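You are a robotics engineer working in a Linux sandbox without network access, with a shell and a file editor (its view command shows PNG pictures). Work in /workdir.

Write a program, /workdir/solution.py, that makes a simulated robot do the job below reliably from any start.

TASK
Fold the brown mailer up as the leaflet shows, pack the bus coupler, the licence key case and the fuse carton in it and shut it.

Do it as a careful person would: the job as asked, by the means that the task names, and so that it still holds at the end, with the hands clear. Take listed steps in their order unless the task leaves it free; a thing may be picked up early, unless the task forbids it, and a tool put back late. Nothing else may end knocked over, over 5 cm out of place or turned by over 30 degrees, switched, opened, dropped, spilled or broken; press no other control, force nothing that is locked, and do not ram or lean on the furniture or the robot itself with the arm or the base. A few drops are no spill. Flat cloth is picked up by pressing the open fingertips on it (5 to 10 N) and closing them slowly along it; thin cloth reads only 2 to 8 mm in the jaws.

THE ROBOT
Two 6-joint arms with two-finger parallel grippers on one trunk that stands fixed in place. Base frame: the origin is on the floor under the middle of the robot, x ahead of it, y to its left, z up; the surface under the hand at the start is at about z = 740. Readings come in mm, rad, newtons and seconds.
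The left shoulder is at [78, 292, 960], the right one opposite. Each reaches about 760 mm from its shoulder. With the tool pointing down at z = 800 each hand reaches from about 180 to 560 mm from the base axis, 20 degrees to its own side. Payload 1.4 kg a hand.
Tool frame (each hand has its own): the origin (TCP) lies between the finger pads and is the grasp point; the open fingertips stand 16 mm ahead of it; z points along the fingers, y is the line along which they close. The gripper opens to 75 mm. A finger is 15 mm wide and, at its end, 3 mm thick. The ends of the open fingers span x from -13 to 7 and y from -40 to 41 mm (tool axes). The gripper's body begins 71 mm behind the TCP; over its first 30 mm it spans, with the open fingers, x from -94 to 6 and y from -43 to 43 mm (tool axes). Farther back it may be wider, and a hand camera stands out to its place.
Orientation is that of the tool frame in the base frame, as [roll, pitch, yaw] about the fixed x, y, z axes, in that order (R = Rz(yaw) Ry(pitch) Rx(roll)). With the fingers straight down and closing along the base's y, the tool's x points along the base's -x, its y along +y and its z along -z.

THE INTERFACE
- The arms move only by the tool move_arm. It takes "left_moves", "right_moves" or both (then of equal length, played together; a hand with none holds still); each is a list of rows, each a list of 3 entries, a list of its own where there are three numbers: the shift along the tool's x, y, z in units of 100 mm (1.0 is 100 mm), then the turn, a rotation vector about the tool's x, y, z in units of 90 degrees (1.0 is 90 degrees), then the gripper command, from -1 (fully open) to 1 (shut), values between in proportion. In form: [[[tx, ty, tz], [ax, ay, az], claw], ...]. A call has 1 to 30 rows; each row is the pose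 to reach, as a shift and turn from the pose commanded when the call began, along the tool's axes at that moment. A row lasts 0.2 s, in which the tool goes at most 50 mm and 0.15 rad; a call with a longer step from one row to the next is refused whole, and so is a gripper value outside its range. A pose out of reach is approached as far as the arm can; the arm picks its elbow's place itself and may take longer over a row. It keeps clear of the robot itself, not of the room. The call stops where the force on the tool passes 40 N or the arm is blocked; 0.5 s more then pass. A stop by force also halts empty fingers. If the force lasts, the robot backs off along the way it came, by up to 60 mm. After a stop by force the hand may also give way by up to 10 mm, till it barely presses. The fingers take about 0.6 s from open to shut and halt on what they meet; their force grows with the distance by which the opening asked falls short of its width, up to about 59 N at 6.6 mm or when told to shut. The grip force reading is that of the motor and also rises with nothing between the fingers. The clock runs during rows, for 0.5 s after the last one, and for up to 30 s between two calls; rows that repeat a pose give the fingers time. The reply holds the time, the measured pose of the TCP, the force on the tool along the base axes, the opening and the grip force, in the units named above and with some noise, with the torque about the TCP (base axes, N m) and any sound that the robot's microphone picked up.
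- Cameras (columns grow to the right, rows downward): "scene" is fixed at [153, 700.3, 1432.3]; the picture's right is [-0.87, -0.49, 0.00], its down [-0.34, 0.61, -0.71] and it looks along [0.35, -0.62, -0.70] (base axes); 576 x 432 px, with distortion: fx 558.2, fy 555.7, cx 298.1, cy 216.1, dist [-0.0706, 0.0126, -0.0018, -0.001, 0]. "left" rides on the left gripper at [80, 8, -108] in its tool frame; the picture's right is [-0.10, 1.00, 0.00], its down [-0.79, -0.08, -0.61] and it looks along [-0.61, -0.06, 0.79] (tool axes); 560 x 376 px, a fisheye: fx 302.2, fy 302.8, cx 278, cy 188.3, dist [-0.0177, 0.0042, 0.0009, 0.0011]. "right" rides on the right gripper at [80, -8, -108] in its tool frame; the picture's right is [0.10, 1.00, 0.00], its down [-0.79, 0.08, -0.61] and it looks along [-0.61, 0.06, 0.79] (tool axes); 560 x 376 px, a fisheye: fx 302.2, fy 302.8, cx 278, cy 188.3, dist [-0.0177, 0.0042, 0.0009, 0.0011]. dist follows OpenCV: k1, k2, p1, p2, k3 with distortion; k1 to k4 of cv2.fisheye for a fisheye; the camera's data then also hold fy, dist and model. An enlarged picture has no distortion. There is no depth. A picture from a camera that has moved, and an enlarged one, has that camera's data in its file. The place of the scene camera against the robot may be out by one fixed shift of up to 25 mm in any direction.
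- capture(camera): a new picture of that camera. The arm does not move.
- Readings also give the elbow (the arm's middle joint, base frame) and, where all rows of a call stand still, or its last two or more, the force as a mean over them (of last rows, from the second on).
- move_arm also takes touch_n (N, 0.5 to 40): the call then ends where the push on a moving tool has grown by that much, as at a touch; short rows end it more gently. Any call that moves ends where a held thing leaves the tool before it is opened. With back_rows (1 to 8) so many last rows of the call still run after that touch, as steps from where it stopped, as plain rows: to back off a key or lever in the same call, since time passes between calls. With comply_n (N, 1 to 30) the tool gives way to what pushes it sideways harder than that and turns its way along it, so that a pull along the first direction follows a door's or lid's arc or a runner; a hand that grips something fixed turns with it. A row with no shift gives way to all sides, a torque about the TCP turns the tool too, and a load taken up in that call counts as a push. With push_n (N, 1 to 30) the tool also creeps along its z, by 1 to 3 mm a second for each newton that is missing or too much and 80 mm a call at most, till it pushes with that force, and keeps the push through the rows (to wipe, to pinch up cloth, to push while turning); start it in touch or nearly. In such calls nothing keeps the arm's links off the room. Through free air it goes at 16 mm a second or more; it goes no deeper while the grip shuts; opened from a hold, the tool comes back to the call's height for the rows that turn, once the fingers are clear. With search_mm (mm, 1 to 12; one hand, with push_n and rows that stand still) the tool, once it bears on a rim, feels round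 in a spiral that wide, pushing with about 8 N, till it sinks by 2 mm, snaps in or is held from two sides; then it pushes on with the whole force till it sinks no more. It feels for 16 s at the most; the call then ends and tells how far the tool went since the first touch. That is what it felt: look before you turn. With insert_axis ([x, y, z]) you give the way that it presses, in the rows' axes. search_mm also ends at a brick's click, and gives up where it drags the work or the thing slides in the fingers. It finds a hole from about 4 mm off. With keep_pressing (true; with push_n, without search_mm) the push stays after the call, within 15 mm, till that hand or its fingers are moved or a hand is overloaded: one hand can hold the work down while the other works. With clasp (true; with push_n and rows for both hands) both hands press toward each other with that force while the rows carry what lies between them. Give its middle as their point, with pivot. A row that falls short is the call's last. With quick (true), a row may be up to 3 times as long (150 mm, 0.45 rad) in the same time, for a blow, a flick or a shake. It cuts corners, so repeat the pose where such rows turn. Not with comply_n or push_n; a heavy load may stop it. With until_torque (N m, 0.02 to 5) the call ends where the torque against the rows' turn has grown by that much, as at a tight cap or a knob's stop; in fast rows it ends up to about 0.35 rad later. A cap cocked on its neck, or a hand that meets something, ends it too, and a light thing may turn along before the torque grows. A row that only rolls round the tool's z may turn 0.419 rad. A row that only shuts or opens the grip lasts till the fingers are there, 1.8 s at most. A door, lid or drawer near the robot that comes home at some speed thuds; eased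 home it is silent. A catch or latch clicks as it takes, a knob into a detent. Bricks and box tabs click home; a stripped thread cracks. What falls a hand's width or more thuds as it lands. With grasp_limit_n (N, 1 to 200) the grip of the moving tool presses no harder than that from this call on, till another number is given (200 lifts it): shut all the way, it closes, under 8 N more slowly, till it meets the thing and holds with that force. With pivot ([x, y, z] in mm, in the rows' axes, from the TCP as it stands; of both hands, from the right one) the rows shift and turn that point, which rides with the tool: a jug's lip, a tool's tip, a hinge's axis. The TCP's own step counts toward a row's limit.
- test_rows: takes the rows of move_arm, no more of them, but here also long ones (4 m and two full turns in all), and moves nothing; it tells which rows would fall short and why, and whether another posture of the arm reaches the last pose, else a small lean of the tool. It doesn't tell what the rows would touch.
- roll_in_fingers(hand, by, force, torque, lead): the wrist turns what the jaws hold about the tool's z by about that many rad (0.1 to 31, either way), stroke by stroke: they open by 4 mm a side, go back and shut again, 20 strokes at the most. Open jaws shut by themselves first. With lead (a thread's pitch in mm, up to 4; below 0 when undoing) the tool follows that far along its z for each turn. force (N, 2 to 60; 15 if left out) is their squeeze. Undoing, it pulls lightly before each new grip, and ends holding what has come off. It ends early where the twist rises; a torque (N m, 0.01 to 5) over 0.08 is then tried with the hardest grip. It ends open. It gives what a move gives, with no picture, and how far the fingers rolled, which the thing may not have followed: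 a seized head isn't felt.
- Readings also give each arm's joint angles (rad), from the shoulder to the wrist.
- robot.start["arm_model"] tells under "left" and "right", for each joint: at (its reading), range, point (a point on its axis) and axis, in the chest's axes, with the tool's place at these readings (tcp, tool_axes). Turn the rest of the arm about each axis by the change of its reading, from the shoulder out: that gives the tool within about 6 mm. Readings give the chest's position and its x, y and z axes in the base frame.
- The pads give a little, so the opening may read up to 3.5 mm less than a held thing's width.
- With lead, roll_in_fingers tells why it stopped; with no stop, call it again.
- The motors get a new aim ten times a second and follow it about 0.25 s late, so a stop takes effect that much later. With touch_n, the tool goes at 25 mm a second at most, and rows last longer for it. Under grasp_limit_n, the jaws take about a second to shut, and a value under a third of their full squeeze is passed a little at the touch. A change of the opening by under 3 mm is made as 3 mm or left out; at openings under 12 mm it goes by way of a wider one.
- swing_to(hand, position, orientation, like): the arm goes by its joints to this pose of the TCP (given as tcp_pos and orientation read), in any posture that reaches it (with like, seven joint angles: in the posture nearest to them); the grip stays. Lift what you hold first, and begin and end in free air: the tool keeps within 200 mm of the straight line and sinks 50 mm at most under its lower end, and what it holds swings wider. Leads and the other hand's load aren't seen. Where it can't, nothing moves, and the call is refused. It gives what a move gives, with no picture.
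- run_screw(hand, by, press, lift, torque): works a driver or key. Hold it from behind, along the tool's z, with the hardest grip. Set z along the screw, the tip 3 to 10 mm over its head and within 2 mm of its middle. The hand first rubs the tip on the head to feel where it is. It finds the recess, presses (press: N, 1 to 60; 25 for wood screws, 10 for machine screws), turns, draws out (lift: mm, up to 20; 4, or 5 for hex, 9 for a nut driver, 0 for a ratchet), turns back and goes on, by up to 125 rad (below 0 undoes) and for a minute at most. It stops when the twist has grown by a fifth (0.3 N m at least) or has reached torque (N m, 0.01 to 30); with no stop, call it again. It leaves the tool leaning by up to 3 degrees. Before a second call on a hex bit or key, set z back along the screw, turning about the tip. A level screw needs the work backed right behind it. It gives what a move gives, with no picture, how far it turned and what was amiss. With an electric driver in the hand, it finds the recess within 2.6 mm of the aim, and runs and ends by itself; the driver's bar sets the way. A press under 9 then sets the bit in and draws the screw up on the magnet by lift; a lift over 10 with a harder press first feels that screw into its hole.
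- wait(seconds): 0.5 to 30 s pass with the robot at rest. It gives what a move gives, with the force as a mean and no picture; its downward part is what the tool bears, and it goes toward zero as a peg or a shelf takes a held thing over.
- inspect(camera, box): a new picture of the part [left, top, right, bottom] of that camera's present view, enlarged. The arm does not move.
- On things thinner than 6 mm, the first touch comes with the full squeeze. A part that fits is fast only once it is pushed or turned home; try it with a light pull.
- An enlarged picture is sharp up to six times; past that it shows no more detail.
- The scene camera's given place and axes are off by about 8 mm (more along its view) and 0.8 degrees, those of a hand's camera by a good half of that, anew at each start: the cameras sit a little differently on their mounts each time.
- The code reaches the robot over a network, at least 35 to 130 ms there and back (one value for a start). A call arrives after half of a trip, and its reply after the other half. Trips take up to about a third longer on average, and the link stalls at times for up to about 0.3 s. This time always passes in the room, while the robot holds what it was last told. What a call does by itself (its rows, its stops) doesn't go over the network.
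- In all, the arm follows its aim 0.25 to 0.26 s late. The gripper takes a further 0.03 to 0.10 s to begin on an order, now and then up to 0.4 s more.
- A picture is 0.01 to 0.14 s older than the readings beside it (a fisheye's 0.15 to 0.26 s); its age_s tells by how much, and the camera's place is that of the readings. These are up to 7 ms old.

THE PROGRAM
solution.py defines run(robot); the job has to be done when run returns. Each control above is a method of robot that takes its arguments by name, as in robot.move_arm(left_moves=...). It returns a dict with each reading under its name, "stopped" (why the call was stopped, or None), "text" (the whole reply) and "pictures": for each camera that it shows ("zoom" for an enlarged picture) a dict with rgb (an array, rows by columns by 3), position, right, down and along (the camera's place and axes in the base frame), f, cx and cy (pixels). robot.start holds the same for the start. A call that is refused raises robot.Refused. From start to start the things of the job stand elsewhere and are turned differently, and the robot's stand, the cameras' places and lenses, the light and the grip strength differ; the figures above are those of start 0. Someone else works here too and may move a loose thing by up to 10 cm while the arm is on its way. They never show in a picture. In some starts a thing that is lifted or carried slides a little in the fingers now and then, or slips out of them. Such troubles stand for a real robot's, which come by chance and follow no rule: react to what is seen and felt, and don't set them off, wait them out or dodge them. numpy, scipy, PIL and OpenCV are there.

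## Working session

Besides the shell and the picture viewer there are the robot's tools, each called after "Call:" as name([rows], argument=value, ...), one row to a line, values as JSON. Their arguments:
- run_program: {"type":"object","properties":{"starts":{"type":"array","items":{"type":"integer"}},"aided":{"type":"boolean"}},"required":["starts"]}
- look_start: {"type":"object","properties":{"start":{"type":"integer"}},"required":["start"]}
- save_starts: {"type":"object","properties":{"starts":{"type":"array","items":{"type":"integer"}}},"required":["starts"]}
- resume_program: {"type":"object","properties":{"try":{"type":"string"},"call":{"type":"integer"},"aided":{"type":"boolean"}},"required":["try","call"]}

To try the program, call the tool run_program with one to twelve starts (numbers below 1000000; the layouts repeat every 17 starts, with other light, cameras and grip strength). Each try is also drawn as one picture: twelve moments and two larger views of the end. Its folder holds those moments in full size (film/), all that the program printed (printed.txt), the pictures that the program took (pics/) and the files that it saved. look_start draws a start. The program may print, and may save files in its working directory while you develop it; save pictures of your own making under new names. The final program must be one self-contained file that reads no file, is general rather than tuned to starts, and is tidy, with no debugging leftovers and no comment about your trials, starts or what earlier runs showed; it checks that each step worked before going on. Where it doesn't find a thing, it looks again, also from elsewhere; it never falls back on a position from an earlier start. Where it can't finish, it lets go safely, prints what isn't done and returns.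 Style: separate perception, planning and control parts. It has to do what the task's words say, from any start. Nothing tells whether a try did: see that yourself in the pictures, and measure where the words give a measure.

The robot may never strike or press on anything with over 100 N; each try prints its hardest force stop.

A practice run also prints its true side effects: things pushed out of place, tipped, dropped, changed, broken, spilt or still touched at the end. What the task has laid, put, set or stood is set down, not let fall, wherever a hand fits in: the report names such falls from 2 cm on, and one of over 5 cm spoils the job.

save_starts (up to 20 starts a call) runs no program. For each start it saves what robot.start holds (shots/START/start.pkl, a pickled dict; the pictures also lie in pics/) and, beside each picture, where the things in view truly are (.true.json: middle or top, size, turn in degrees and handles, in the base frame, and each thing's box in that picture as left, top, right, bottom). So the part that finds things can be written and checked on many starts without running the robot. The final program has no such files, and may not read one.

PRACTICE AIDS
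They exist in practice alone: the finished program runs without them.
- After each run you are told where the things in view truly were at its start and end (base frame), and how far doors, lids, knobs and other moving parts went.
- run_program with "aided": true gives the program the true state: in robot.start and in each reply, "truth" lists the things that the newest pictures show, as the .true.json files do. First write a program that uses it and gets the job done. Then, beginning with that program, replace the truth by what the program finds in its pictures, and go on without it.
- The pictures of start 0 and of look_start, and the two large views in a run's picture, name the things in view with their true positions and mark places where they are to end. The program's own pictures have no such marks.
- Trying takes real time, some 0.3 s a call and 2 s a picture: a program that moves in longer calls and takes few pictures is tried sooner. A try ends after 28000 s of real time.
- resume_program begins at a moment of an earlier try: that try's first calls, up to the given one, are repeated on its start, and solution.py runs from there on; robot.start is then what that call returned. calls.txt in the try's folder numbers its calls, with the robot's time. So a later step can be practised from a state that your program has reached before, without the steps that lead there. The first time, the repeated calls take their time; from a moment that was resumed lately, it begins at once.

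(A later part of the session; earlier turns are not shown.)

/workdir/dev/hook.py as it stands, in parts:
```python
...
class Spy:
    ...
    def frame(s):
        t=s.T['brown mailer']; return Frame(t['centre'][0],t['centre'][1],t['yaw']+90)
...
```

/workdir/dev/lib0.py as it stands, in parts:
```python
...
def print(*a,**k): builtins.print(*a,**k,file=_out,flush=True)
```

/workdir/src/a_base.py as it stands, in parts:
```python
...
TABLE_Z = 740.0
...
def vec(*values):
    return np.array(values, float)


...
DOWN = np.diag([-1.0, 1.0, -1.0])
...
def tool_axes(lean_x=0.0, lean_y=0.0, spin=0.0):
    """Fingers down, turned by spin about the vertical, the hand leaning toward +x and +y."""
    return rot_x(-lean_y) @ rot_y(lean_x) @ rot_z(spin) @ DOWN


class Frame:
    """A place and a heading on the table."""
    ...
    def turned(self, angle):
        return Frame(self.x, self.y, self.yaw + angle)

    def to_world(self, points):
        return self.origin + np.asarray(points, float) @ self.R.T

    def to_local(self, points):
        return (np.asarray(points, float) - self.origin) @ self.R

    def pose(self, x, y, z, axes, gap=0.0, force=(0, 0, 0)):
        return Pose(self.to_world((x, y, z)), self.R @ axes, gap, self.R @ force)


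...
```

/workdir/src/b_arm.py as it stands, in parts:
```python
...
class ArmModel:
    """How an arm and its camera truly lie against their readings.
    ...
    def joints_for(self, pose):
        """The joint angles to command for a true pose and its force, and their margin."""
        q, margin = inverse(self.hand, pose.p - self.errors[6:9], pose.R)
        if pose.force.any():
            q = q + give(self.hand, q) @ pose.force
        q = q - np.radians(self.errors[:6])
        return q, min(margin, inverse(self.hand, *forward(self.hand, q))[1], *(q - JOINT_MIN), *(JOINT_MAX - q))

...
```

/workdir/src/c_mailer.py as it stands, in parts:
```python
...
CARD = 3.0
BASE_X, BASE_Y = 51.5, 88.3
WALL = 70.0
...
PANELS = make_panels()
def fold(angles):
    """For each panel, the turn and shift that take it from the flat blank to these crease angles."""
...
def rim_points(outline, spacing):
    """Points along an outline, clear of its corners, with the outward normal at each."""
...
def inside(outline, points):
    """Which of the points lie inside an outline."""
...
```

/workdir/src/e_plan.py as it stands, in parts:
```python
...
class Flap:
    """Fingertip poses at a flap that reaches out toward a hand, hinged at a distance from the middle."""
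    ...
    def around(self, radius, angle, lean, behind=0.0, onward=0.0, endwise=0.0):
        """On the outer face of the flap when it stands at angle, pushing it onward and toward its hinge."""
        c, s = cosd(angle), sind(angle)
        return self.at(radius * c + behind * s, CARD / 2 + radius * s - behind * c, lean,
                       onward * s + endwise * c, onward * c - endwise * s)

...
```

```bash
cd /workdir; cat src/e_plan.py src/f_control.py src/g_job.py
```

```text
# ======================================================================================
# Planning
# ======================================================================================

TABLE_FRICTION = 0.55
DRAG_RADIUS = 105.0


def home_pose(hand, gap=0.0):
    return WORLD.pose(260, 330 * SIDE[hand], 235, DOWN, gap)


def survey_pose(hand, x=300, y=220, inward=0):
    s = SIDE[hand]
    return WORLD.pose(x, s * y, 290, tool_axes(-15, s * inward, -s * 90))


def calibration_poses(hand, blank):
    """Views of the blank in which the wrist is turned in many ways."""
    s = SIDE[hand]
    centre = Frame(np.clip(blank.x, 350, 420), s * np.clip(s * blank.y, 0, 100), 0)
    views = [(0, 60, 170, 0, 0, -90), (0, 130, 130, 10, 25, -45), (-20, 90, 120, -22, 20, -50),
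             (-60, 0, 130, -22, 0, 0), (-60, 30, 190, -8, 0, 0), (-40, 90, 100, 0, 48, 0), (-10, 20, 130, -10, 35, 70)]
    return [centre.pose(x, s * y, z, tool_axes(lean_x, s * lean_y, s * spin))
            for x, y, z, lean_x, lean_y, spin in views]


def overview_pose(hand, box):
    """A view of the whole mailer from this hand's side."""
    s = SIDE[hand]
    return WORLD.pose(min(box.x - 20, 400), s * max(s * box.y + 90, 70), 215, tool_axes(-14, 0, -s * 80))


def backed_off(pose, distance):
    return pose._replace(p=pose.p - distance * pose.R[:, 2])


def shifted(pose, shift):
    return pose._replace(p=pose.p + shift)


def raised(pose, height):
    return shifted(pose, vec(0, 0, height))


def pressing(pose, down):
    return pose._replace(force=pose.force - vec(0, 0, down))


def at_height(pose, height):
    return raised(pose, TABLE_Z + height - pose.p[2])


def drag_poses(grip, height):
    """Both hands' fingertips on opposite sides of a frame's origin."""
    poses = {}
    for hand, s in SIDE.items():
        tip = grip.to_world((0, s * DRAG_RADIUS, height))
        out = tip[:2] - shoulder(hand)[:2]
        lean = np.clip((np.linalg.norm(out) - 400) * 0.2, 0, 38)
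        poses[hand] = Pose(tip, tool_axes(-lean, s * 20))
    return poses


def drag_stroke(start, end, down=4.0):
    """Paths on which the fingertips, pressing on the blank, slide it from one frame to another."""
    turn = wrap(end.yaw - start.yaw)
    steps = [drag_poses(Frame(*(start.origin + t * (end.origin - start.origin))[:2], start.yaw + t * turn), CARD)
             for t in np.linspace(0, 1, 9)]
    paths = {}
    for hand in HANDS:
        ways = np.gradient([step[hand].p for step in steps], axis=0)
        paths[hand] = [step[hand]._replace(force=down * (TABLE_FRICTION * way / np.linalg.norm(way) - vec(0, 0, 1)))
                       for step, way in zip(steps, ways)]
    return paths


class Flap:
    """Fingertip poses at a flap that reaches out toward a hand, hinged at a distance from the middle."""

    def __init__(self, hand, frame, hinge, length, width, along=0.0):
        self.hand, self.s, self.frame = hand, SIDE[hand], frame
        self.hinge, self.length, self.width, self.along = hinge, length, width, along

    def at(self, out, up, lean, inward=0.0, upward=0.0):
        axes = tool_axes(np.interp(lean, (45, 70), (-10, -22)), self.s * lean)
        return self.frame.pose(self.along, self.s * (self.hinge + out), up, axes, 0.0, (0, -self.s * inward, upward))

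    def around(self, radius, angle, lean, behind=0.0, onward=0.0, endwise=0.0):
        """On the outer face of the flap when it stands at angle, pushing it onward and toward its hinge."""
        c, s = cosd(angle), sind(angle)
        return self.at(radius * c + behind * s, CARD / 2 + radius * s - behind * c, lean,
                       onward * s + endwise * c, onward * c - endwise * s)

    def cornered(self, pose, lean, tilt, spin):
        """The pose with the fingertips tilted and spun, so that one of their corners leads."""
        return pose._replace(R=self.frame.R @ tool_axes(tilt, self.s * lean, self.s * spin))

    def locate(self, pose):
        """Distance out from the hinge and height of a pose."""
        local = self.frame.to_local(pose.p)
        return self.s * local[1] - self.hinge, local[2]


# ======================================================================================
# Control
# ======================================================================================

class Stopped(Failure):
    """The robot ended a move by itself."""


class Arms:
    """Moves the fingertips along paths that are given in true coordinates."""
    ROWS_PER_CALL = 30

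    def __init__(self, robot):
        self.robot = robot
        self.reply = robot.start
        self.models = {hand: ArmModel(hand) for hand in HANDS}
        self.sent = {hand: self.read_tip(hand) for hand in HANDS}
        self.aims = {hand: self.tip(hand) for hand in HANDS}
        self.heard = ""

    def adopt(self, models):
        self.models = models
        self.aims = {hand: Pose(*models[hand].true_tip(*self.sent[hand]), self.aims[hand].gap) for hand in HANDS}

    def read_tip(self, hand):
        R = Rotation.from_euler("xyz", self.reply[hand + "_orientation"]).as_matrix()
        return vec(*self.reply[hand + "_tcp_pos"]) + TCP_TO_TIP * R[:, 2], R

    def opening(self, hand):
        return float(np.clip(self.reply[hand + "_gripper_width"], 0, MAX_GAP))

    def tip(self, hand):
        """Where the fingertips are."""
        return Pose(*self.models[hand].true_tip(*self.read_tip(hand)), self.opening(hand))

    def push(self, hand):
        """The force that the fingertips exert, judged by how far the joints have yielded."""
        q = inverse(hand, *self.read_tip(hand))[0]
        return np.linalg.lstsq(give(hand, q), inverse(hand, *self.sent[hand])[0] - q, rcond=None)[0]

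    def look(self, hand):
        picture = self.robot.capture(camera=hand)["pictures"][hand]
        return View(picture, self.models[hand], self.read_tip(hand))

    def move(self, step=30.0, turn=7.0, rest=0, **paths):
        """Straight through the poses given for each hand, by step mm and turn degrees a row."""
        paths = {hand: [path] if isinstance(path, Pose) else path for hand, path in paths.items()}
        self._play({hand: self._subdivide(hand, path, step, turn) for hand, path in paths.items()}, rest)
        self.aims.update({hand: path[-1] for hand, path in paths.items()})

    def swing(self, rest=0, **goals):
        """To a pose by the joints: for long ways through free air."""
        rows = {}
        for hand, goal in goals.items():
            start, end = inverse(hand, *self.sent[hand])[0], self._joints(hand, goal)
            fine = [forward(hand, q) for q in np.linspace(start, end, 21)]
            longest = max(max(np.linalg.norm(a[0] - b[0]) / 38, np.linalg.norm(to_rotvec(a[1].T @ b[1])) / 0.135)
                          for a, b in zip(fine, fine[1:]))
            count = max(1, int(np.ceil(20 * longest)))
            rows[hand] = [Pose(*forward(hand, q), goal.gap) for q in np.linspace(start, end, count + 1)[1:]]
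        self._play(rows, rest)
        self.aims.update(goals)

    def settle(self, hand, pose, tolerance=1.5):
        """Takes out what the soft joints leave between a pose in free air and the fingertips."""
        for _ in range(2):
            miss = pose.p - self.tip(hand).p
            if np.linalg.norm(miss) < tolerance or np.linalg.norm(miss) > 12:
                return
            self.move(**{hand: pose._replace(p=self.aims[hand].p + miss)})

    def _joints(self, hand, pose):
        q, margin = self.models[hand].joints_for(pose)
        if margin < 0.015:
            raise Failure(f"the {hand} hand does not reach {np.round(pose.p)}")
        return q

    def _subdivide(self, hand, path, step, turn):
        rows, start = [], self.aims[hand]
        for end in path:
            w = to_rotvec(start.R.T @ end.R)
            first, last = (forward(hand, self._joints(hand, pose)) for pose in (start, end))
            count = int(np.ceil(max(np.linalg.norm(last[0] - first[0]) / step,
                                    np.degrees(np.linalg.norm(to_rotvec(first[1].T @ last[1]))) / turn, 1)))
            for t in np.arange(1, count + 1) / count:
                pose = Pose(start.p + t * (end.p - start.p), start.R @ from_rotvec(t * w),
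                            start.gap + t * (end.gap - start.gap), start.force + t * (end.force - start.force))
                rows.append(Pose(*forward(hand, self._joints(hand, pose)), pose.gap))
            start = end
        return rows

    def _play(self, rows, rest, **options):
        count = max(len(path) for path in rows.values()) + rest
        rows = {hand: path + path[-1:] * (count - len(path)) for hand, path in rows.items()}
        for first in range(0, count, self.ROWS_PER_CALL):
            part = {hand: path[first:first + self.ROWS_PER_CALL] for hand, path in rows.items()}
            moves = {hand + "_moves": [self._row(hand, pose) for pose in path] for hand, path in part.items()}
            self.reply = self.robot.move_arm(**moves, **options)
            self.heard += self.reply["text"]
            self.sent.update({hand: path[-1][:2] for hand, path in part.items()})
            if self.reply["stopped"] or "out of reach" in self.reply["text"]:
                self.sent = {hand: self.read_tip(hand) for hand in HANDS}
                self.adopt(self.models)
                raise Stopped(self.reply["stopped"] or "a pose was out of reach")

    def _row(self, hand, pose):
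        p, R = self.sent[hand]
        shift = R.T @ (pose.p - TCP_TO_TIP * pose.R[:, 2] - p + TCP_TO_TIP * R[:, 2])
        claw = float(np.clip(1 - 2 * pose.gap / MAX_GAP, -1, 1))
        return [(shift / 100).tolist(), (to_rotvec(R.T @ pose.R) / (np.pi / 2)).tolist(), claw]


# ======================================================================================
# The job
# ======================================================================================

class Job:
    def __init__(self, robot):
        self.arms = Arms(robot)
        self.box = None
        self.groups, self.frames, self.touches = [], [], []

    # ---- looking ---------------------------------------------------------------------

    def go_home(self, *hands):
        self.arms.swing(**{hand: home_pose(hand) for hand in hands or HANDS})

    def look_from(self, hand, pose):
        self.arms.swing(rest=2, **{hand: pose})
        return self.arms.look(hand)

    def find_blank(self):
        self.go_home()
        self.arms.swing(rest=2, **{hand: survey_pose(hand) for hand in HANDS})
        views = [self.arms.look(hand) for hand in HANDS]
        guess = search_blank(views)
        for view in views:
            sighting = sight_blank(view, guess)
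            if sighting:
                self.box = blank_frame(view, sighting)
        if self.box is None:
            raise Failure("the flat mailer was not found")
        self.go_home()

    def learn_arms(self):
        group = []
        for hand in HANDS:
            for pose in calibration_poses(hand, self.box):
                if self.arms.models[hand].reaches(pose):
                    group.append(sight_blank(self.look_from(hand, pose), self.box))
            self.go_home(hand)
        self.note_sightings(group, self.box)
        self.feel_blank()

    def note_sightings(self, group, frame):
        self.groups.append([sighting for sighting in group if sighting])
        self.frames.append(frame)
        self.recalibrate()

    def recalibrate(self):
        models, self.frames = calibrate(self.groups, self.frames, self.touches)
        self.arms.adopt(models)
        self.box = self.frames[-1]

    def feel_blank(self):
        """Both hands come down on the blank, which tells the true height of the fingertips."""
        grip = Frame(self.box.x, self.box.y, np.clip(wrap(self.box.yaw, 90), -30, 30))
        self.arms.swing(**drag_poses(grip, 90))
        self.arms.move(**drag_poses(grip, 20))
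        for height in (2, -3, -8, -13):
            self.arms.move(step=8, **{hand: pressing(pose, 4) for hand, pose in drag_poses(grip, height).items()})
            if all(self.arms.push(hand)[2] < -3.5 for hand in HANDS):
                break
        self.touches = [(hand, self.arms.read_tip(hand), TABLE_Z + CARD) for hand in HANDS]
        self.lift_off(*HANDS)
        self.recalibrate()

    def look_at_blank(self, guess):
        group = []
        for hand in HANDS:
            view = self.look_from(hand, overview_pose(hand, guess))
            group.append(sight_blank(view, guess) or sight_blank(view, search_blank([view])))
            self.go_home(hand)
            if group[-1]:
                guess = blank_frame(view, group[-1])
        self.note_sightings(group, guess)

    # ---- sliding the blank -----------------------------------------------------------

    def slide_blank(self, goal):
        for _ in range(8):
            turn, shift = wrap(goal.yaw - self.box.yaw), (goal.origin - self.box.origin)[:2]
            if abs(turn) < 7 and np.linalg.norm(shift) < 20:
                return
            self.look_at_blank(self.drag(np.clip(turn, -52, 52), shift))
        raise Failure("the blank could not be turned")

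    def drag(self, turn, shift):
        arms, box = self.arms, self.box
        stroke = 1.38 * turn + 5 * np.sign(turn)
        start, end = Frame(box.x, box.y, -stroke / 2), Frame(box.x + shift[0], box.y + shift[1], stroke / 2)
        arms.swing(**drag_poses(start, 90))
        arms.move(step=15, **{hand: [raised(pose, 10), pressing(pose, 4)] for hand, pose in drag_poses(start, CARD).items()})
        arms.move(step=9, **drag_stroke(start, end))
        self.lift_off(*HANDS)
        self.go_home()
        return Frame(end.x, end.y, box.yaw + turn)

    # ---- holding and lifting ---------------------------------------------------------

    def press(self, hand, pose, down=12):
        self.arms.swing(**{hand: backed_off(raised(pose, 40), 130)})
        self.arms.move(**{hand: [backed_off(raised(pose, 12), 30), raised(pose, 12)]})
        self.arms.move(step=10, **{hand: [pose, pressing(pose, down)]})

    def lift_off(self, *hands):
        tips = {hand: self.arms.tip(hand) for hand in hands}
        self.arms.move(step=15, **{hand: [tip, raised(tip, 10)] for hand, tip in tips.items()})
        self.arms.move(**{hand: [backed_off(raised(tip, 10), 30), backed_off(raised(tip, 40), 100)]
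                          for hand, tip in tips.items()})

    def scoop(self, flap, height, load):
        """Drags the edge of a flat flap up by friction and rolls the fingertips under it.

        The far corner of the fingertips lifts; tilting then brings their near corner below the card.
        """
        arms, hand, end = self.arms, flap.hand, flap.length

        def beside(out, up, inward=0.0, upward=0.0):
            return flap.cornered(flap.at(end + out, up, 3, inward, upward), 3, 10, -10)

        arms.swing(**{hand: flap.at(end + 14, 100, 5)})
        arms.move(**{hand: beside(12, 12)})
        arms.move(step=8, **{hand: beside(12, -1, upward=-5)})
        table = flap.locate(arms.tip(hand))[1]
        arms.move(step=6, **{hand: [beside(12, table), beside(2, table, 3.2), beside(2, table, 3.2, -6)]})
        edge = flap.locate(arms.tip(hand))[0]
        lift = [(0, 3, 10, -10), (0.07, 3, 10, -10), (0.2, 3, 10, -10), (0.33, 3, 10, -10), (0.5, 3, -26, -10),
                (0.65, 28, -26, -5), (0.85, 52, -24, 0), (1, 70, -22, 0)]
        path = [flap.cornered(flap.around(edge, np.degrees(np.arcsin(share * height / end)), 0, 1.5, load, 3.2), *axes)
                for share, *axes in lift]
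        arms.move(step=12, turn=6, **{hand: [raised(pose, table) for pose in path]})

    def push_over(self, flap, approach, angle):
        """With the fingertips under a flap, takes it round to angle and lets it back gently."""
        def on_flap(a, radius=52, share=1.0):
            lean = np.interp(a, (55, 100), (70, 45))
            return flap.around(radius, a, lean, 4, share * crease_moment(flap.width, a) / radius)

        self.arms.move(step=10, **{flap.hand: [on_flap(a, radius) for radius, a in approach]})
        self.arms.move(step=10, **{flap.hand: [on_flap(a) for a in range(55, 120, 8)]})
        self.arms.move(step=8, **{flap.hand: [on_flap(a) for a in range(120, angle + 1, 5)]})
        self.arms.move(step=10, **{flap.hand: [on_flap(a, share=max(a - 80, 0) / 65) for a in range(angle, 65, -8)]})
        self.arms.move(**{flap.hand: [flap.at(70, 60, 50), flap.at(130, 130, 30)]})

    # ---- the leaflet's steps ---------------------------------------------------------

    def turn_sideways(self):
        self.slide_blank(Frame(np.clip(self.box.x, 360, 440), 0, 90))

    def raise_back(self):
        work = self.box.turned(-90)
        self.press("right", work.pose(0, -28, CARD, tool_axes(0, -50)))
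        chain = Flap("left", work, BASE_X, TUCK_END - BASE_X, 2 * EAR_Y)
        self.scoop(chain, 60, 0.3)
        self.push_over(chain, [(170, 26), (135, 40), (90, 48)], 145)
        self.go_home("left")
        self.lift_off("right")
        self.go_home("right")

    def raise_front(self):
        work = self.box.turned(-90)
        self.press("left", work.pose(-55, 20, CARD, tool_axes(-8, 0)))
        wall = Flap("right", work, BASE_X, WALL, 2 * EAR_Y, along=25)
        self.scoop(wall, 42, 0.9)
        self.push_over(wall, [(52, 48)], 145)
        self.go_home("right")
        self.lift_off("left")
        self.go_home("left")
```

```bash
cd /workdir; cat src/d_vision.py; cat dev/hook.py dev/build.py; cat dev/s1.py dev/s2.py dev/s3.py
```

```text
# ======================================================================================
# Perception
# ======================================================================================

class View:
    """A picture of a hand camera: where the camera was, and what its colours tell."""

    def __init__(self, picture, model, tip):
        self.hand, self.tip = model.hand, tip
        axes = np.column_stack([picture["right"], picture["down"], picture["along"]])
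        self.read = vec(*picture["position"]), Rotation.from_matrix(axes).as_matrix()
        self.p, self.R = model.true_camera(tip, self.read)
        self.focal = vec(picture["f"], picture["fy"])
        self.centre = vec(picture["cx"], picture["cy"])
        self.bend = [*picture["dist"][::-1], 1.0]
        self._sort_colours(picture["rgb"])

    def _sort_colours(self, rgb):
        """The gripper's grey body at the lower rim of the picture tells what is neutral."""
        smooth = gaussian_filter(rgb.astype(np.float32), (0.6, 0.6, 0)) + 4
        self.height, self.width = smooth.shape[:2]
        body = smooth[-32:-6, self.width // 2 - 50:self.width // 2 + 50].reshape(-1, 3)
        self.rgb = smooth / np.exp(np.median(np.log(body / body[:, 1:2]), axis=0)).astype(np.float32)
        log = np.log(self.rgb)
        self.red, self.yellow = log[..., 0] - log[..., 1], log[..., 1] - log[..., 2]
        light = self.rgb.mean(axis=2)
        self.light = light / np.percentile(light, 75)
        self.card = (ramp(self.red, 0.0, 0.09) * ramp(self.yellow, 0.08, 0.16) * ramp(self.yellow, 0.75, 0.55)
                     * ramp(self.light, 0.2, 0.35))
        self.table = ramp(self.red, -0.03, -0.1) * ramp(self.yellow, 0.04, 0.12) * ramp(self.red, -0.36, -0.28)
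        grey = (np.abs(self.red) < 0.09) & (np.abs(self.yellow) < 0.11) & (self.light < 0.62)
        grey = cv2.morphologyEx(grey.astype(np.uint8), cv2.MORPH_OPEN, np.ones((5, 5)))
        self.hidden = cv2.dilate(grey, np.ones((7, 7))).astype(np.float32)

    def project(self, points, camera=None):
        p, R = camera or (self.p, self.R)
        q = (np.asarray(points) - p) @ R
        radius = np.hypot(q[..., 0], q[..., 1]) + 1e-9
        angle = np.minimum(np.arctan2(radius, q[..., 2]), 1.5)
        return self.centre + self.focal * q[..., :2] * (angle * np.polyval(self.bend, angle**2) / radius)[..., None]

    def shows(self, pixels, margin=4):
        return np.all((pixels >= margin) & (pixels < vec(self.width, self.height) - margin - 1), axis=-1)

    @staticmethod
    def sample(image, pixels, order=1):
        return map_coordinates(image, [pixels[..., 1], pixels[..., 0]], order=order, mode="nearest")


def ramp(values, zero, one):
    return np.clip((values - zero) / (one - zero), 0, 1)


class TableMap:
    """A grid over the table: rows along x, columns along y."""

    def __init__(self, cell, x_range=(0, 900), y_range=(-620, 620)):
        self.cell = cell
        x, y = np.meshgrid(np.arange(*x_range, cell), np.arange(*y_range, cell), indexing="ij")
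        self.points = np.stack([x, y, np.full(x.shape, TABLE_Z)], axis=-1)

    def paint(self, view, image, height=0.0):
        """A layer of a picture laid on the table, and which cells the picture shows."""
        pixels = view.project(self.points + vec(0, 0, height))
        seen = view.shows(pixels) & (view.sample(view.hidden, pixels, 0) == 0)
        return view.sample(image, pixels), seen


def search_blank(views):
    """The rough place of the flat blank: the best match of its shape to the card in the pictures."""
    grid = TableMap(8.0)
    evidence = np.zeros(grid.points.shape[:2], np.float32)
    for view in views:
        card, seen = grid.paint(view, view.card)
        evidence += seen * (2 * card - 1)
    offsets = TableMap(grid.cell, (-328, 329), (-328, 329)).points
    best = (-np.inf, None)
    for yaw in range(0, 360, 4):
        local = (offsets @ rot_z(yaw))[..., :2]
        shape = on_blank(local.reshape(-1, 2)).reshape(local.shape[:2]).astype(np.float32)
        score = cv2.filter2D(evidence, -1, 2 * shape - cv2.dilate(shape, np.ones((9, 9))),
                             borderType=cv2.BORDER_CONSTANT)
        at = np.unravel_index(np.argmax(score), score.shape)
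        if score[at] > best[0]:
            best = score[at], Frame(*grid.points[at][:2], yaw)
    return best[1]


def find_rim(view, pixels, outward, reach):
    """Near each pixel, the place where card ends in the outward direction, and whether it does."""
    steps = np.arange(-reach - 2, reach + 2.01, 0.5)
    lines = pixels[:, None] + steps[None, :, None] * outward[:, None]
    card = view.sample(view.card, lines)
    drop = edge = card[:, :-8] - card[:, 8:]
    if reach <= 4:
        red = view.sample(view.rgb[..., 0], lines)
        edge = (red[:, 3:-5] - red[:, 5:-3]) * (drop > 0.3)
    rows, at = np.arange(len(pixels)), np.clip(np.argmax(edge, axis=1), 1, edge.shape[1] - 2)
    before, peak, after = edge[rows, at - 1], edge[rows, at], edge[rows, at + 1]
    shift = steps[4:-4][at] + 0.5 * np.clip((before - after) / (2 * (before - 2 * peak + after) - 1e-9), -1, 1)
    found = pixels + shift[:, None] * outward
    return found, view.shows(found) & (drop[rows, at] > 0.4) & (view.sample(view.hidden, found, 0) == 0)


def pixel_normals(view, points, normals, camera=None):
    """Pixels of points on level rims, and the direction across the rim at each."""
    pixels = view.project(points, camera)
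    along = view.project(points + np.cross((0, 0, 1), normals), camera) - pixels
    across = along[:, ::-1] * (1, -1) / (np.linalg.norm(along, axis=1, keepdims=True) + 1e-9)
    return pixels, across * np.sign(np.sum(across * (view.project(points + normals, camera) - pixels), 1))[:, None]


def robust_step(residuals, size, scale, damping):
    """One Gauss-Newton step from zero that gives little weight to residuals beyond scale."""
    r = residuals(np.zeros(size))
    J = np.column_stack([(residuals(0.1 * unit) - r) / 0.1 for unit in np.eye(size)])
    weights = 1 / (1 + (r / scale)**2)
    return -np.linalg.solve(J.T @ (J * weights[:, None]) + damping * np.eye(size), J.T @ (weights * r))


Sighting = namedtuple("Sighting", "hand tip read p R")


def sight_blank(view, guess):
    """The camera's place and axes in the frame of the flat blank; None if its outline doesn't fit."""
    points, normals = BLANK_RIM
    p, R = guess.to_local(view.p), guess.R.T @ view.R
    for reach in (30, 24, 16, 10, 6, 4, 3, 3):
        pixels, across = pixel_normals(view, points, normals, (p, R))
        found, good = find_rim(view, pixels, across, reach)
        if good.sum() < 60:
            return None

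        def misses(x):
            camera = p + x[:3], from_rotvec(x[3:] / 200) @ R
            return np.sum((view.project(points[good], camera) - found[good]) * across[good], axis=1)

        for _ in range(4):
            x = robust_step(misses, 6, max(0.5, reach / 4), 0.3 if reach > 6 else 0.02)
            p, R = p + x[:3], from_rotvec(x[3:] / 200) @ R
    close = np.sum(np.abs(misses(np.zeros(6))) < 0.7)
    open_to_view = np.sum(view.shows(pixels) & (view.sample(view.hidden, pixels, 0) == 0))
    return Sighting(view.hand, view.tip, view.read, p, R) if close > max(70, 0.55 * open_to_view) else None


def blank_frame(view, sighting):
    """Where the blank lies by one picture."""
    R = view.R @ sighting.R.T
    yaw = np.degrees(np.arctan2(R[1, 0] - R[0, 1], R[0, 0] + R[1, 1]))
    return Frame(*(view.p - R @ sighting.p)[:2], yaw)


def calibrate(groups, frames, touches):
    """The arm models and blank frames that explain what was seen and felt.

    There is one group of sightings for each frame; a touch is a hand, its pose read and the true height.
    """
    count = len(ArmModel.SPREAD)

    def unpack(x):
        models = {hand: ArmModel(hand, ArmModel.USUAL + ArmModel.SPREAD * x[i * count:(i + 1) * count])
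                  for i, hand in enumerate(HANDS)}
        moves = x[2 * count:].reshape(-1, 3)
        return models, [Frame(f.x + m[0], f.y + m[1], f.yaw + m[2]) for f, m in zip(frames, moves)]

    def misses(x):
        models, placed = unpack(x)
        result = [x[:2 * count], [(models[hand].true_tip(*tip)[0][2] - z) / 0.6 for hand, tip, z in touches]]
        for group, frame in zip(groups, placed):
            for seen in group:
                p, R = models[seen.hand].true_camera(seen.tip, seen.read)
                turn = to_rotvec(frame.R @ seen.R @ R.T)
                result += [(frame.to_world(seen.p) - p + np.cross(turn, 200 * R[:, 2])) / 0.7, np.degrees(turn) / 0.15]
        return np.concatenate(result)

    x = np.zeros(2 * count + 3 * len(frames))
    for scale in (100, 100, 4, 3):
        x = x + robust_step(lambda step: misses(x + step), len(x), scale, 1e-4)
    return unpack(x)


# ---------------- dev harness
import pickle,base64,builtins,traceback
np.set_printoptions(suppress=True,precision=1,linewidth=220)
_out=open('out.txt','w')
def log(*a): builtins.print(*a,file=_out,flush=True)
SHORT={'front wall':'F','back wall':'B','lid':'L','tuck flap':'T'}
class Spy:
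    def __init__(s,robot,n=0): s.r=robot; s.n=n; s.start=robot.start; s.T={}; s.scene=None; s.take(robot.start); s.L=[]
    def take(s,r):
        for t in r.get('truth',[]): s.T[t['name']]=t
        s.fresh={t['name'] for t in r.get('truth',[])}
    def __getattr__(s,k):
        f=getattr(s.r,k)
        if not callable(f) or k=='Refused': return f
        def g(**a):
            r=f(**a); s.n+=1; s.take(r); s.reply=r
            if k=='move_arm': s.L.append((s.n,{k:v for k,v in r.items() if k!='pictures'}))
            return r
        return g
    def angles(s):
        return ' '.join('%s=%.0f'%(SHORT.get(n[13:],''.join(w[0] for w in n.split()[2:])),t['now']) for n,t in sorted(s.T.items()) if 'now' in t and abs(t['now'])>1.5 and n in s.fresh)
    def frame(s):
        t=s.T['brown mailer']; return Frame(t['centre'][0],t['centre'][1],t['yaw']+90)
    def zoom(s,p,half):
        if s.scene is None: s.scene=s.capture(camera='scene')['pictures']['scene']
        c=s.scene; d=np.asarray(p)-c['position']; z=d@c['along']; x,y=d@c['right']/z,d@c['down']/z
        k=1+c['dist'][0]*(x*x+y*y); u,v=c['cx']+c['f']*x*k,c['cy']+c['fy']*y*k; w=half*c['f']/z
        H,W=c['rgb'].shape[:2]; u=np.clip(u,w,W-w); v=np.clip(v,w*.75,H-w*.75)
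        s.inspect(camera='scene',box=[int(u-w),int(v-w*.75),int(u+w),int(v+w*.75)])
VERBOSE=[False]; ZOOM=[None]; GAUGE=[None]; HZ=[None]
_play=Arms._play
WANT={}
def AIM(self,h,rows): return WANT[h].p
_move,_swing=Arms.move,Arms.swing
def spy_move(self,*a,**k):
    WANT.update({h:(k[h] if isinstance(k[h],Pose) else k[h][-1]) for h in HANDS if h in k}); return _move(self,*a,**k)
def spy_swing(self,*a,**k):
    WANT.update({h:k[h] for h in HANDS if h in k}); return _swing(self,*a,**k)
Arms.move,Arms.swing=spy_move,spy_swing
def spy_play(self,rows,rest,**o):
    try: _play(self,rows,rest,**o)
    finally:
        r=self.robot
        if r.L: r.L[-1][1]['cmd']={h:inverse(h,*self.sent[h])[0] for h in HANDS}
        if VERBOSE[0] and JOB.box:
            f=JOB.box; m=r.T.get('brown mailer')
            s=' '.join('%s %s d%s F%s'%(h[0],np.round(f.to_local(self.tip(h).p)).astype(int),np.round(f.R.T@(self.tip(h).p-AIM(self,h,rows))).astype(int),np.round(f.R.T@self.push(h),1))+(' g%.0f/%.0f'%(rows[h][-1].gap,self.opening(h)) if self.opening(h)>1 else '') for h in rows)
            snd=[l for l in self.reply['text'].split('\n') if any(w in l for w in ('sound','click','hear','thud','stopped','short'))]
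            log(r.n,s,'|',r.angles(),'|',m and '%s %.0f'%(np.round(f.to_local(m['centre'])).astype(int),wrap(m['yaw']+90-f.yaw))+(' tilt %s'%m['tilt'] if m['tilt'] else ''),*snd)
        if ZOOM[0] and JOB.box and min(self.tip(h).p[2] for h in rows)<TABLE_Z+ZOOM[0][2]: r.zoom(JOB.box.to_world(ZOOM[0][0]),ZOOM[0][1])
        if HZ[0]:
            h,w=HZ[0]; r.inspect(camera=h,box=[max(0,278-w),max(0,164-int(w*.75)),min(560,278+w),min(376,164+int(w*.75))]) if w else r.capture(camera=h)
Arms._play=spy_play
def true_box():
    """truth in the calibrated gauge"""
    t=JOB.arms.robot.frame(); g=GAUGE[0]
    return Frame(t.x+g[0],t.y+g[1],t.yaw+g[2])
def set_gauge():
    t=JOB.arms.robot.frame(); b=JOB.box; GAUGE[0]=(b.x-t.x,b.y-t.y,wrap(b.yaw-t.yaw)); log('gauge',np.array(GAUGE[0]))
def checkpoint(name):
    a=JOB.arms; r=a.robot; a.robot=None; rep=a.reply; a.reply={k:v for k,v in rep.items() if k not in('pictures','truth')}; a.heard=''
    pickle.dump((r.n,pack(JOB),GAUGE[0],r.T),open('cp_%s.pkl'%name,'wb')); a.robot=r; a.reply=rep
    log('== checkpoint',name,'call',r.n,'t=%.0f'%rep['time'],JOB.box,r.T.get('brown mailer') and r.frame(),r.angles())
def pack(o):
    if isinstance(o,tuple) and hasattr(o,'_fields'): return ('@t',type(o).__name__,[pack(v) for v in o])
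    if isinstance(o,(list,tuple)): return ('@l',isinstance(o,list),[pack(v) for v in o])
    if isinstance(o,dict): return {k:pack(v) for k,v in o.items()}
    if hasattr(o,'__dict__') and type(o).__name__ in globals(): return None if type(o).__name__=='View' else ('@o',type(o).__name__,pack(o.__dict__))
    return o
def unpack(o):
    if isinstance(o,dict): return {k:unpack(v) for k,v in o.items()}
    if isinstance(o,tuple):
        if o[0]=='@t': return globals()[o[1]](*map(unpack,o[2]))
        if o[0]=='@l': return (list if o[1] else tuple)(map(unpack,o[2]))
        x=object.__new__(globals()[o[1]]); x.__dict__=unpack(o[2]); return x
    return o
def run(robot):
    global JOB
    spy=Spy(robot); JOB=Job(spy)
    if STATE:
        n,j,GAUGE[0],T=pickle.loads(base64.b64decode(STATE)); old=unpack(j); JOB.arms.__dict__.update({k:v for k,v in old.arms.__dict__.items() if k!='robot'})
        JOB.__dict__.update({k:v for k,v in old.__dict__.items() if k!='arms'}); spy.n=n; spy.T={**T,**spy.T}
    try: script(JOB,spy)
    except Exception: log(traceback.format_exc()[-900:])
    pickle.dump(spy.L,open('log.pkl','wb'))
"""build.py script.py [RUN[_startS] checkpoint]"""
import sys,glob,base64,pickle
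src=''.join(open(f).read() for f in sorted(glob.glob('/workdir/src/[a-h]_*.py')))
state=None
if len(sys.argv)>2:
    f=sorted(glob.glob('/workdir/runs/%s*/cp_%s.pkl'%(sys.argv[2].zfill(3),sys.argv[3])))[0]; b=open(f,'rb').read(); state=base64.b64encode(b).decode()
    print('resume',f.split('/')[3],pickle.loads(b)[0])
out=src+open('/workdir/dev/hook.py').read()+'\nSTATE=%r\n'%state+open(sys.argv[1]).read()
compile(out,'s','exec'); open('/workdir/solution.py','w').write(out)
def script(job,spy):
    job.find_blank(); log(job.box,spy.frame())
    job.learn_arms(); log(job.box,[len(g) for g in job.groups],[job.arms.models[h].true_tip(*t)[0][2] for h,t,z in job.touches]); checkpoint('cal')
    VERBOSE[0]=True
    job.turn_sideways(); set_gauge(); log([len(g) for g in job.groups]); 
    checkpoint('side')
    ZOOM[0]=((60,0,80),200,100)
    job.raise_back(); checkpoint('back'); job.box=true_box()
    job.raise_front(); checkpoint('front')
def script(job,spy):
    VERBOSE[0]=True; arms=job.arms
    ZOOM[0]=((60,0,80),200,100)
    job.raise_back(); checkpoint('back'); job.box=true_box()
    job.raise_front(); checkpoint('front')
def script(job,spy):
    arms=job.arms; job.box=true_box()
    work = job.box.turned(-90)
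    job.press("right", work.pose(0, -30, CARD, tool_axes(0, -50)),16)
    flap = Flap("left", work, BASE_X, TUCK_END - BASE_X, 170)
    def on(a,share=1): return flap.around(52,a,np.interp(a,(55,100),(70,45)),4,share*crease_moment(170,a)/52)
    arms.swing(left=flap.at(200,130,30)); arms.move(left=[flap.at(130,60,55),on(50,0)])
    def B(): return spy.T['brown mailer back wall']['now']
    for top,hold in [(145,0),(155,0),(170,0),(170,5),(170,20)]:
        arms.move(step=14,left=[on(a) for a in range(60,top+1,5)]); m=B(); F=arms.push('left'); t=job.box.to_local(arms.tip('right').p)
        if hold: spy.wait(seconds=hold)
        arms.move(step=10,left=[on(a,max(a-80,0)/65) for a in range(top,49,-7)]); log(top,hold,m,'->',B(),spy.angles(),F,t)
    arms.move(left=[flap.at(130,60,55),flap.at(220,130,30)]); job.go_home('left'); job.lift_off('right'); job.go_home('right')
    job.box=true_box(); work = job.box.turned(-90); log(spy.angles())
    arms.swing(left=work.pose(-100,20,270,DOWN))
    job.press("left", work.pose(-55, 15, CARD, tool_axes(-8, 0)),15); log(spy.angles())
    flap = Flap("right", work, BASE_X, WALL,170); hand='right'; end=WALL
    arms.swing(**{hand: flap.at(end + 24, 60, 15)})
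    def trial(push,along,l0):
        flap.along=along
        def beside(out, up, inward=0.0, upward=0.0): return flap.cornered(flap.at(end + out, up, 3, inward, upward), l0, 10, -10)
        arms.move(**{hand: beside(12, 12)})
        arms.move(step=8, **{hand: beside(12, -1, upward=-5)})
        table = flap.locate(arms.tip(hand))[1]
        arms.move(step=6, **{hand: [beside(12, table), beside(2, table, push), beside(2, table, push, -6)]})
        edge = flap.locate(arms.tip(hand))[0]
        P=lambda up,*ax: raised(flap.cornered(flap.around(edge, np.degrees(np.arcsin(up / end)), 0, 1.5, .6, push),*ax), table)
        out=[]
        for path in ([P(z,l0,10,-10) for z in (0,4,8,12)],[P(13,l0,-26,-10)],[P(14,28,-26,-5)],[P(15,52,-24,0)]):
            arms.move(step=12,turn=6,**{hand:path}); out.append('%.0f(%.1f)'%(spy.T['brown mailer front wall']['now'],(work.R.T@arms.push(hand))[1]))
        log(push,along,l0,'table %.1f'%table,*out,'%.0f'%(flap.locate(arms.tip(hand))[0]-edge))
        arms.move(turn=8.4,**{hand:[flap.at(end+22,15,45)]})
    for push,along,l0 in [(3.2,25,3),(3.2,35,3),(3.2,22,3),(4,25,3),(4,35,3),(3.2,25,-3),(3.2,35,-3)]: trial(push,along,l0)
```

View /workdir/start0/pics/000_scene.png

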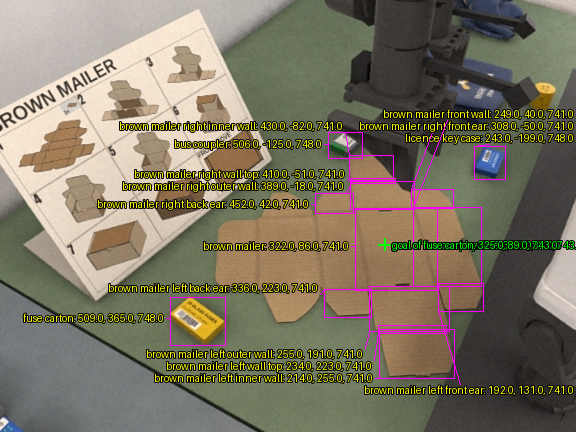

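```bash
cd /workdir; ls runs | tail -20; ls tmp | head -80; ls pics | head; cat dev/mont.py dev/lib.py
```

```text
019_start15
019_start4
019_start7
020_start10
021_start3
022_start14
023_start14
024_start14
025_start14
026_start14
027_start14
028_start14
029_start14
030_start4
031_start4
032_start4
033_start4
034_start4
035_start4
036_start4
a.png
b.png
fit_004.png
fit_006.png
fit_008.png
fit_009.png
fit_011.png
fit_013.png
fit_016.png
fit_018.png
fit_020.png
fit_021.png
fit_023.png
fit_025.png
fit_026.png
fit_027.png
fit_028.png
fit_030.png
fit_031.png
fit_032.png
fit_033.png
fit_035.png
fit_037.png
fit_038.png
fit_040.png
fit_045.png
fit_046.png
fit_048.png
fit_050.png
fit_051.png
fit_052.png
fit_053.png
fit_055.png
fit_056.png
fit_057.png
fit_058.png
fit_059.png
fit_060.png
fit_062.png
fit_063.png
fit_064.png
fit_065.png
fit_067.png
fit_069.png
fit_070.png
fit_071.png
fit_072.png
fit_074.png
fit_075.png
fit_076.png
fit_077.png
fit_079.png
fit_080.png
fit_081.png
fit_082.png
m.png
m0.png
m1.png
m2.png
maps1.png
maps2.png
ortho.png
import sys,glob
from PIL import Image, ImageDraw
# usage: mont.py out cols scale files...
out,cols,sc=sys.argv[1],int(sys.argv[2]),float(sys.argv[3]); fs=sys.argv[4:]
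w,h=int(576*sc),int(435*sc)
im=Image.new('RGB',(w*cols,h*((len(fs)+cols-1)//cols)))
for i,f in enumerate(fs):
    a=Image.open(f).convert('RGB'); k=min(w/a.width,h/a.height); a=a.resize((int(a.width*k),int(a.height*k)),Image.LANCZOS)
    ImageDraw.Draw(a).text((3,2),f.split('/')[-1][:-4],fill=(255,255,0))
    im.paste(a,((i%cols)*w,(i//cols)*h))
im.save(out)
import glob
exec(''.join(open(f).read() for f in sorted(glob.glob('/workdir/src/[a-h]_*.py'))))
np.set_printoptions(suppress=True,precision=2,linewidth=200)
```

```bash
cd /workdir/dev; cat > clear.py <<'EOF'
# offline clearance of the hand against the mailer model / other hand
from scipy.spatial import cKDTree
def hand_cloud(gap):
    P=[];tag=[]
    for up in list(range(0,30,3))+list(range(30,88,6)):
        xs=np.interp(up,(0,46,69,87),(-6,-45,-94,-94)); th=np.interp(up,(0,26,69,87),(2,6,23.5,23.5))
        for x in np.linspace(xs,6,max(3,int((6-xs)/7))):
            for s in (1,-1):
                for y in (gap/2,gap/2+th): P.append((x,s*y,-up)); tag.append('tip' if up<12 else 'finger%d'%up)
    for up in range(87,185,8):
        for x in np.linspace(-94,6,12):
            for y in np.linspace(-43,43,11):
                if (abs(y)==43 or x in(-94,6) or up==87) and (up<120 or np.hypot(x+44,y)<60): P.append((x,y,-up)); tag.append('body')
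    for x in (6,20,35,50,60,70,80,90,100):
        for y in (-22,0,22):
            for up in (108,124,145):
                if x>=60 or (up==124): P.append((x,y,-up)); tag.append('cam')
    return np.array(P,float),np.array(tag)
def world_cloud(pose):
    P,t=hand_cloud(pose.gap); return pose.p+P@pose.R.T,t
_pp={}
for n,pn in PANELS.items():
    o=np.array(pn.outline); g=np.stack(np.meshgrid(np.arange(o[:,0].min(),o[:,0].max(),2.5),np.arange(o[:,1].min(),o[:,1].max(),2.5)),-1).reshape(-1,2)+.01
    g=np.vstack([g[inside(pn.outline,g)],rim_points(pn.outline,2.5)[0]]); _pp[n]=np.column_stack([g,np.full(len(g),1.5)])
def box_cloud(frame,angles,ignore=()):
    pl=fold(angles); N=[n for n in PANELS if not any(n.endswith(i) for i in ignore)]
    return frame.to_world(np.vstack([_pp[n]@pl[n][0].T+pl[n][1] for n in N])),np.concatenate([[n]*len(_pp[n]) for n in N])
def clear(pose,frame,angles,ignore=(),tip=False,other=None,hand=None):
    P,t=world_cloud(pose); B,n=box_cloud(frame,angles,ignore)
    k=np.ones(len(P),bool) if tip else t!='tip'
    d,i=cKDTree(B).query(P[k]); j=np.argmin(d); s='%4.0f %s-%s'%(d[j]-1.5,t[k][j],n[i[j]])
    s+=' table %.0f'%(P[t!='tip'][:,2].min()-TABLE_Z)
    if other is not None:
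        Q,u=world_cloud(other); d,i=cKDTree(Q).query(P); j=np.argmin(d); s+=' | hands %.0f %s-%s'%(d[j],t[j],u[i[j]])
    if hand: s+=' | reach %.2f camx %.0f'%(ArmModel(hand).joints_for(pose)[1],(pose.p+pose.R@vec(80,0,-124))[0])
    return s
def both(**k): 
    o={}
    for n,v in k.items():
        n=n.replace('_',' ')
        if n in PANELS: o[n]=v
        else: o['left '+n]=o['right '+n]=v
    return o
def draw(fn,scenes,size=330):
    """scenes: list of (frame, angles, poses); three orthographic views each"""
    im=np.full((size*len(scenes),size*3,3),255,np.uint8)
    for r,(f,a,poses) in enumerate(scenes):
        L=[(f.to_local(box_cloud(f,a)[0]),(60,110,170))]+[(f.to_local(world_cloud(p)[0]),c) for p,c in zip(poses,[(200,0,0),(0,140,0)])]
        for c,(i,j,o) in enumerate([(0,2,-120),(1,2,-120),(1,0,0)]):
            for P,col in L:
                u=((P[:,i])*.7+size/2).astype(int); v=(size/2-(P[:,j]+o)*.7).astype(int); k=(u>=0)&(u<size)&(v>=0)&(v<size)
                im[r*size+v[k],c*size+u[k]]=col
    cv2.imwrite(fn,im)
EOF
cat > t1.py <<'EOF'
exec(open('lib.py').read()); exec(open('clear.py').read())
for bx in (350,430):
    box=Frame(bx,0,90); work=box.turned(-90); A=dict(back=83,lid=3)
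    hold=work.pose(-55,15,CARD,tool_axes(-8,0))
    print('hold',clear(hold,box,A,hand='left'))
    for p in [work.pose(-130,250,200,DOWN),work.pose(-130,80,200,DOWN),work.pose(-130,15,200,DOWN),work.pose(-90,15,130,tool_axes(-8)),work.pose(-60,15,60,tool_axes(-8))]: print(' via',clear(p,box,A,hand='left',tip=True))
    f=Flap('right',work,BASE_X,WALL,170,25)
    for a,r,l in [(0,72,3),(42,70,3),(60,55,25),(90,52,45),(120,52,45),(145,52,45)]:
        print(a,clear(f.around(r,a,l,4),box,{**A,'front':a},ignore=('front',),other=hold,hand='right'))
EOF
python3 t1.py
```

```text
hold    2 body-lid table 14 | reach 1.01 camx 199
 via  144 body-tuck table 212 | reach 0.29 camx 140
 via   25 finger54-tuck table 212 | reach 0.31 camx 140
 via   45 finger60-tuck table 212 | reach 0.27 camx 140
 via   11 body-tuck table 141 | reach 0.60 camx 164
 via    6 body-lid table 71 | reach 0.83 camx 194
0   44 finger24-right front ear table 8 | hands 58 body-body | reach 1.09 camx 275
42   47 finger18-right front ear table 56 | hands 40 body-body | reach 0.98 camx 275
60   41 finger27-right front ear table 55 | hands 51 body-body | reach 0.99 camx 275
90   43 finger24-right front ear table 58 | hands 47 finger36-body | reach 0.87 camx 275
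120   47 finger21-right front ear table 53 | hands 25 finger48-body | reach 0.90 camx 275
145   37 finger12-base table 40 | hands 13 body-body | reach 0.92 camx 275
hold    2 body-lid table 14 | reach 0.87 camx 279
 via  144 body-tuck table 212 | reach 0.31 camx 220
 via   25 finger54-tuck table 212 | reach 0.26 camx 220
 via   45 finger60-tuck table 212 | reach 0.18 camx 220
 via   11 body-tuck table 141 | reach 0.52 camx 244
 via    6 body-lid table 71 | reach 0.71 camx 274
0   44 finger24-right front ear table 8 | hands 58 body-body | reach 0.97 camx 355
42   47 finger18-right front ear table 56 | hands 40 body-body | reach 0.81 camx 355
60   41 finger27-right front ear table 55 | hands 51 body-body | reach 1.09 camx 355
90   43 finger24-right front ear table 58 | hands 47 finger36-body | reach 0.86 camx 355
120   47 finger21-right front ear table 53 | hands 25 finger48-body | reach 0.89 camx 355
145   37 finger12-base table 40 | hands 13 body-body | reach 0.91 camx 355
```

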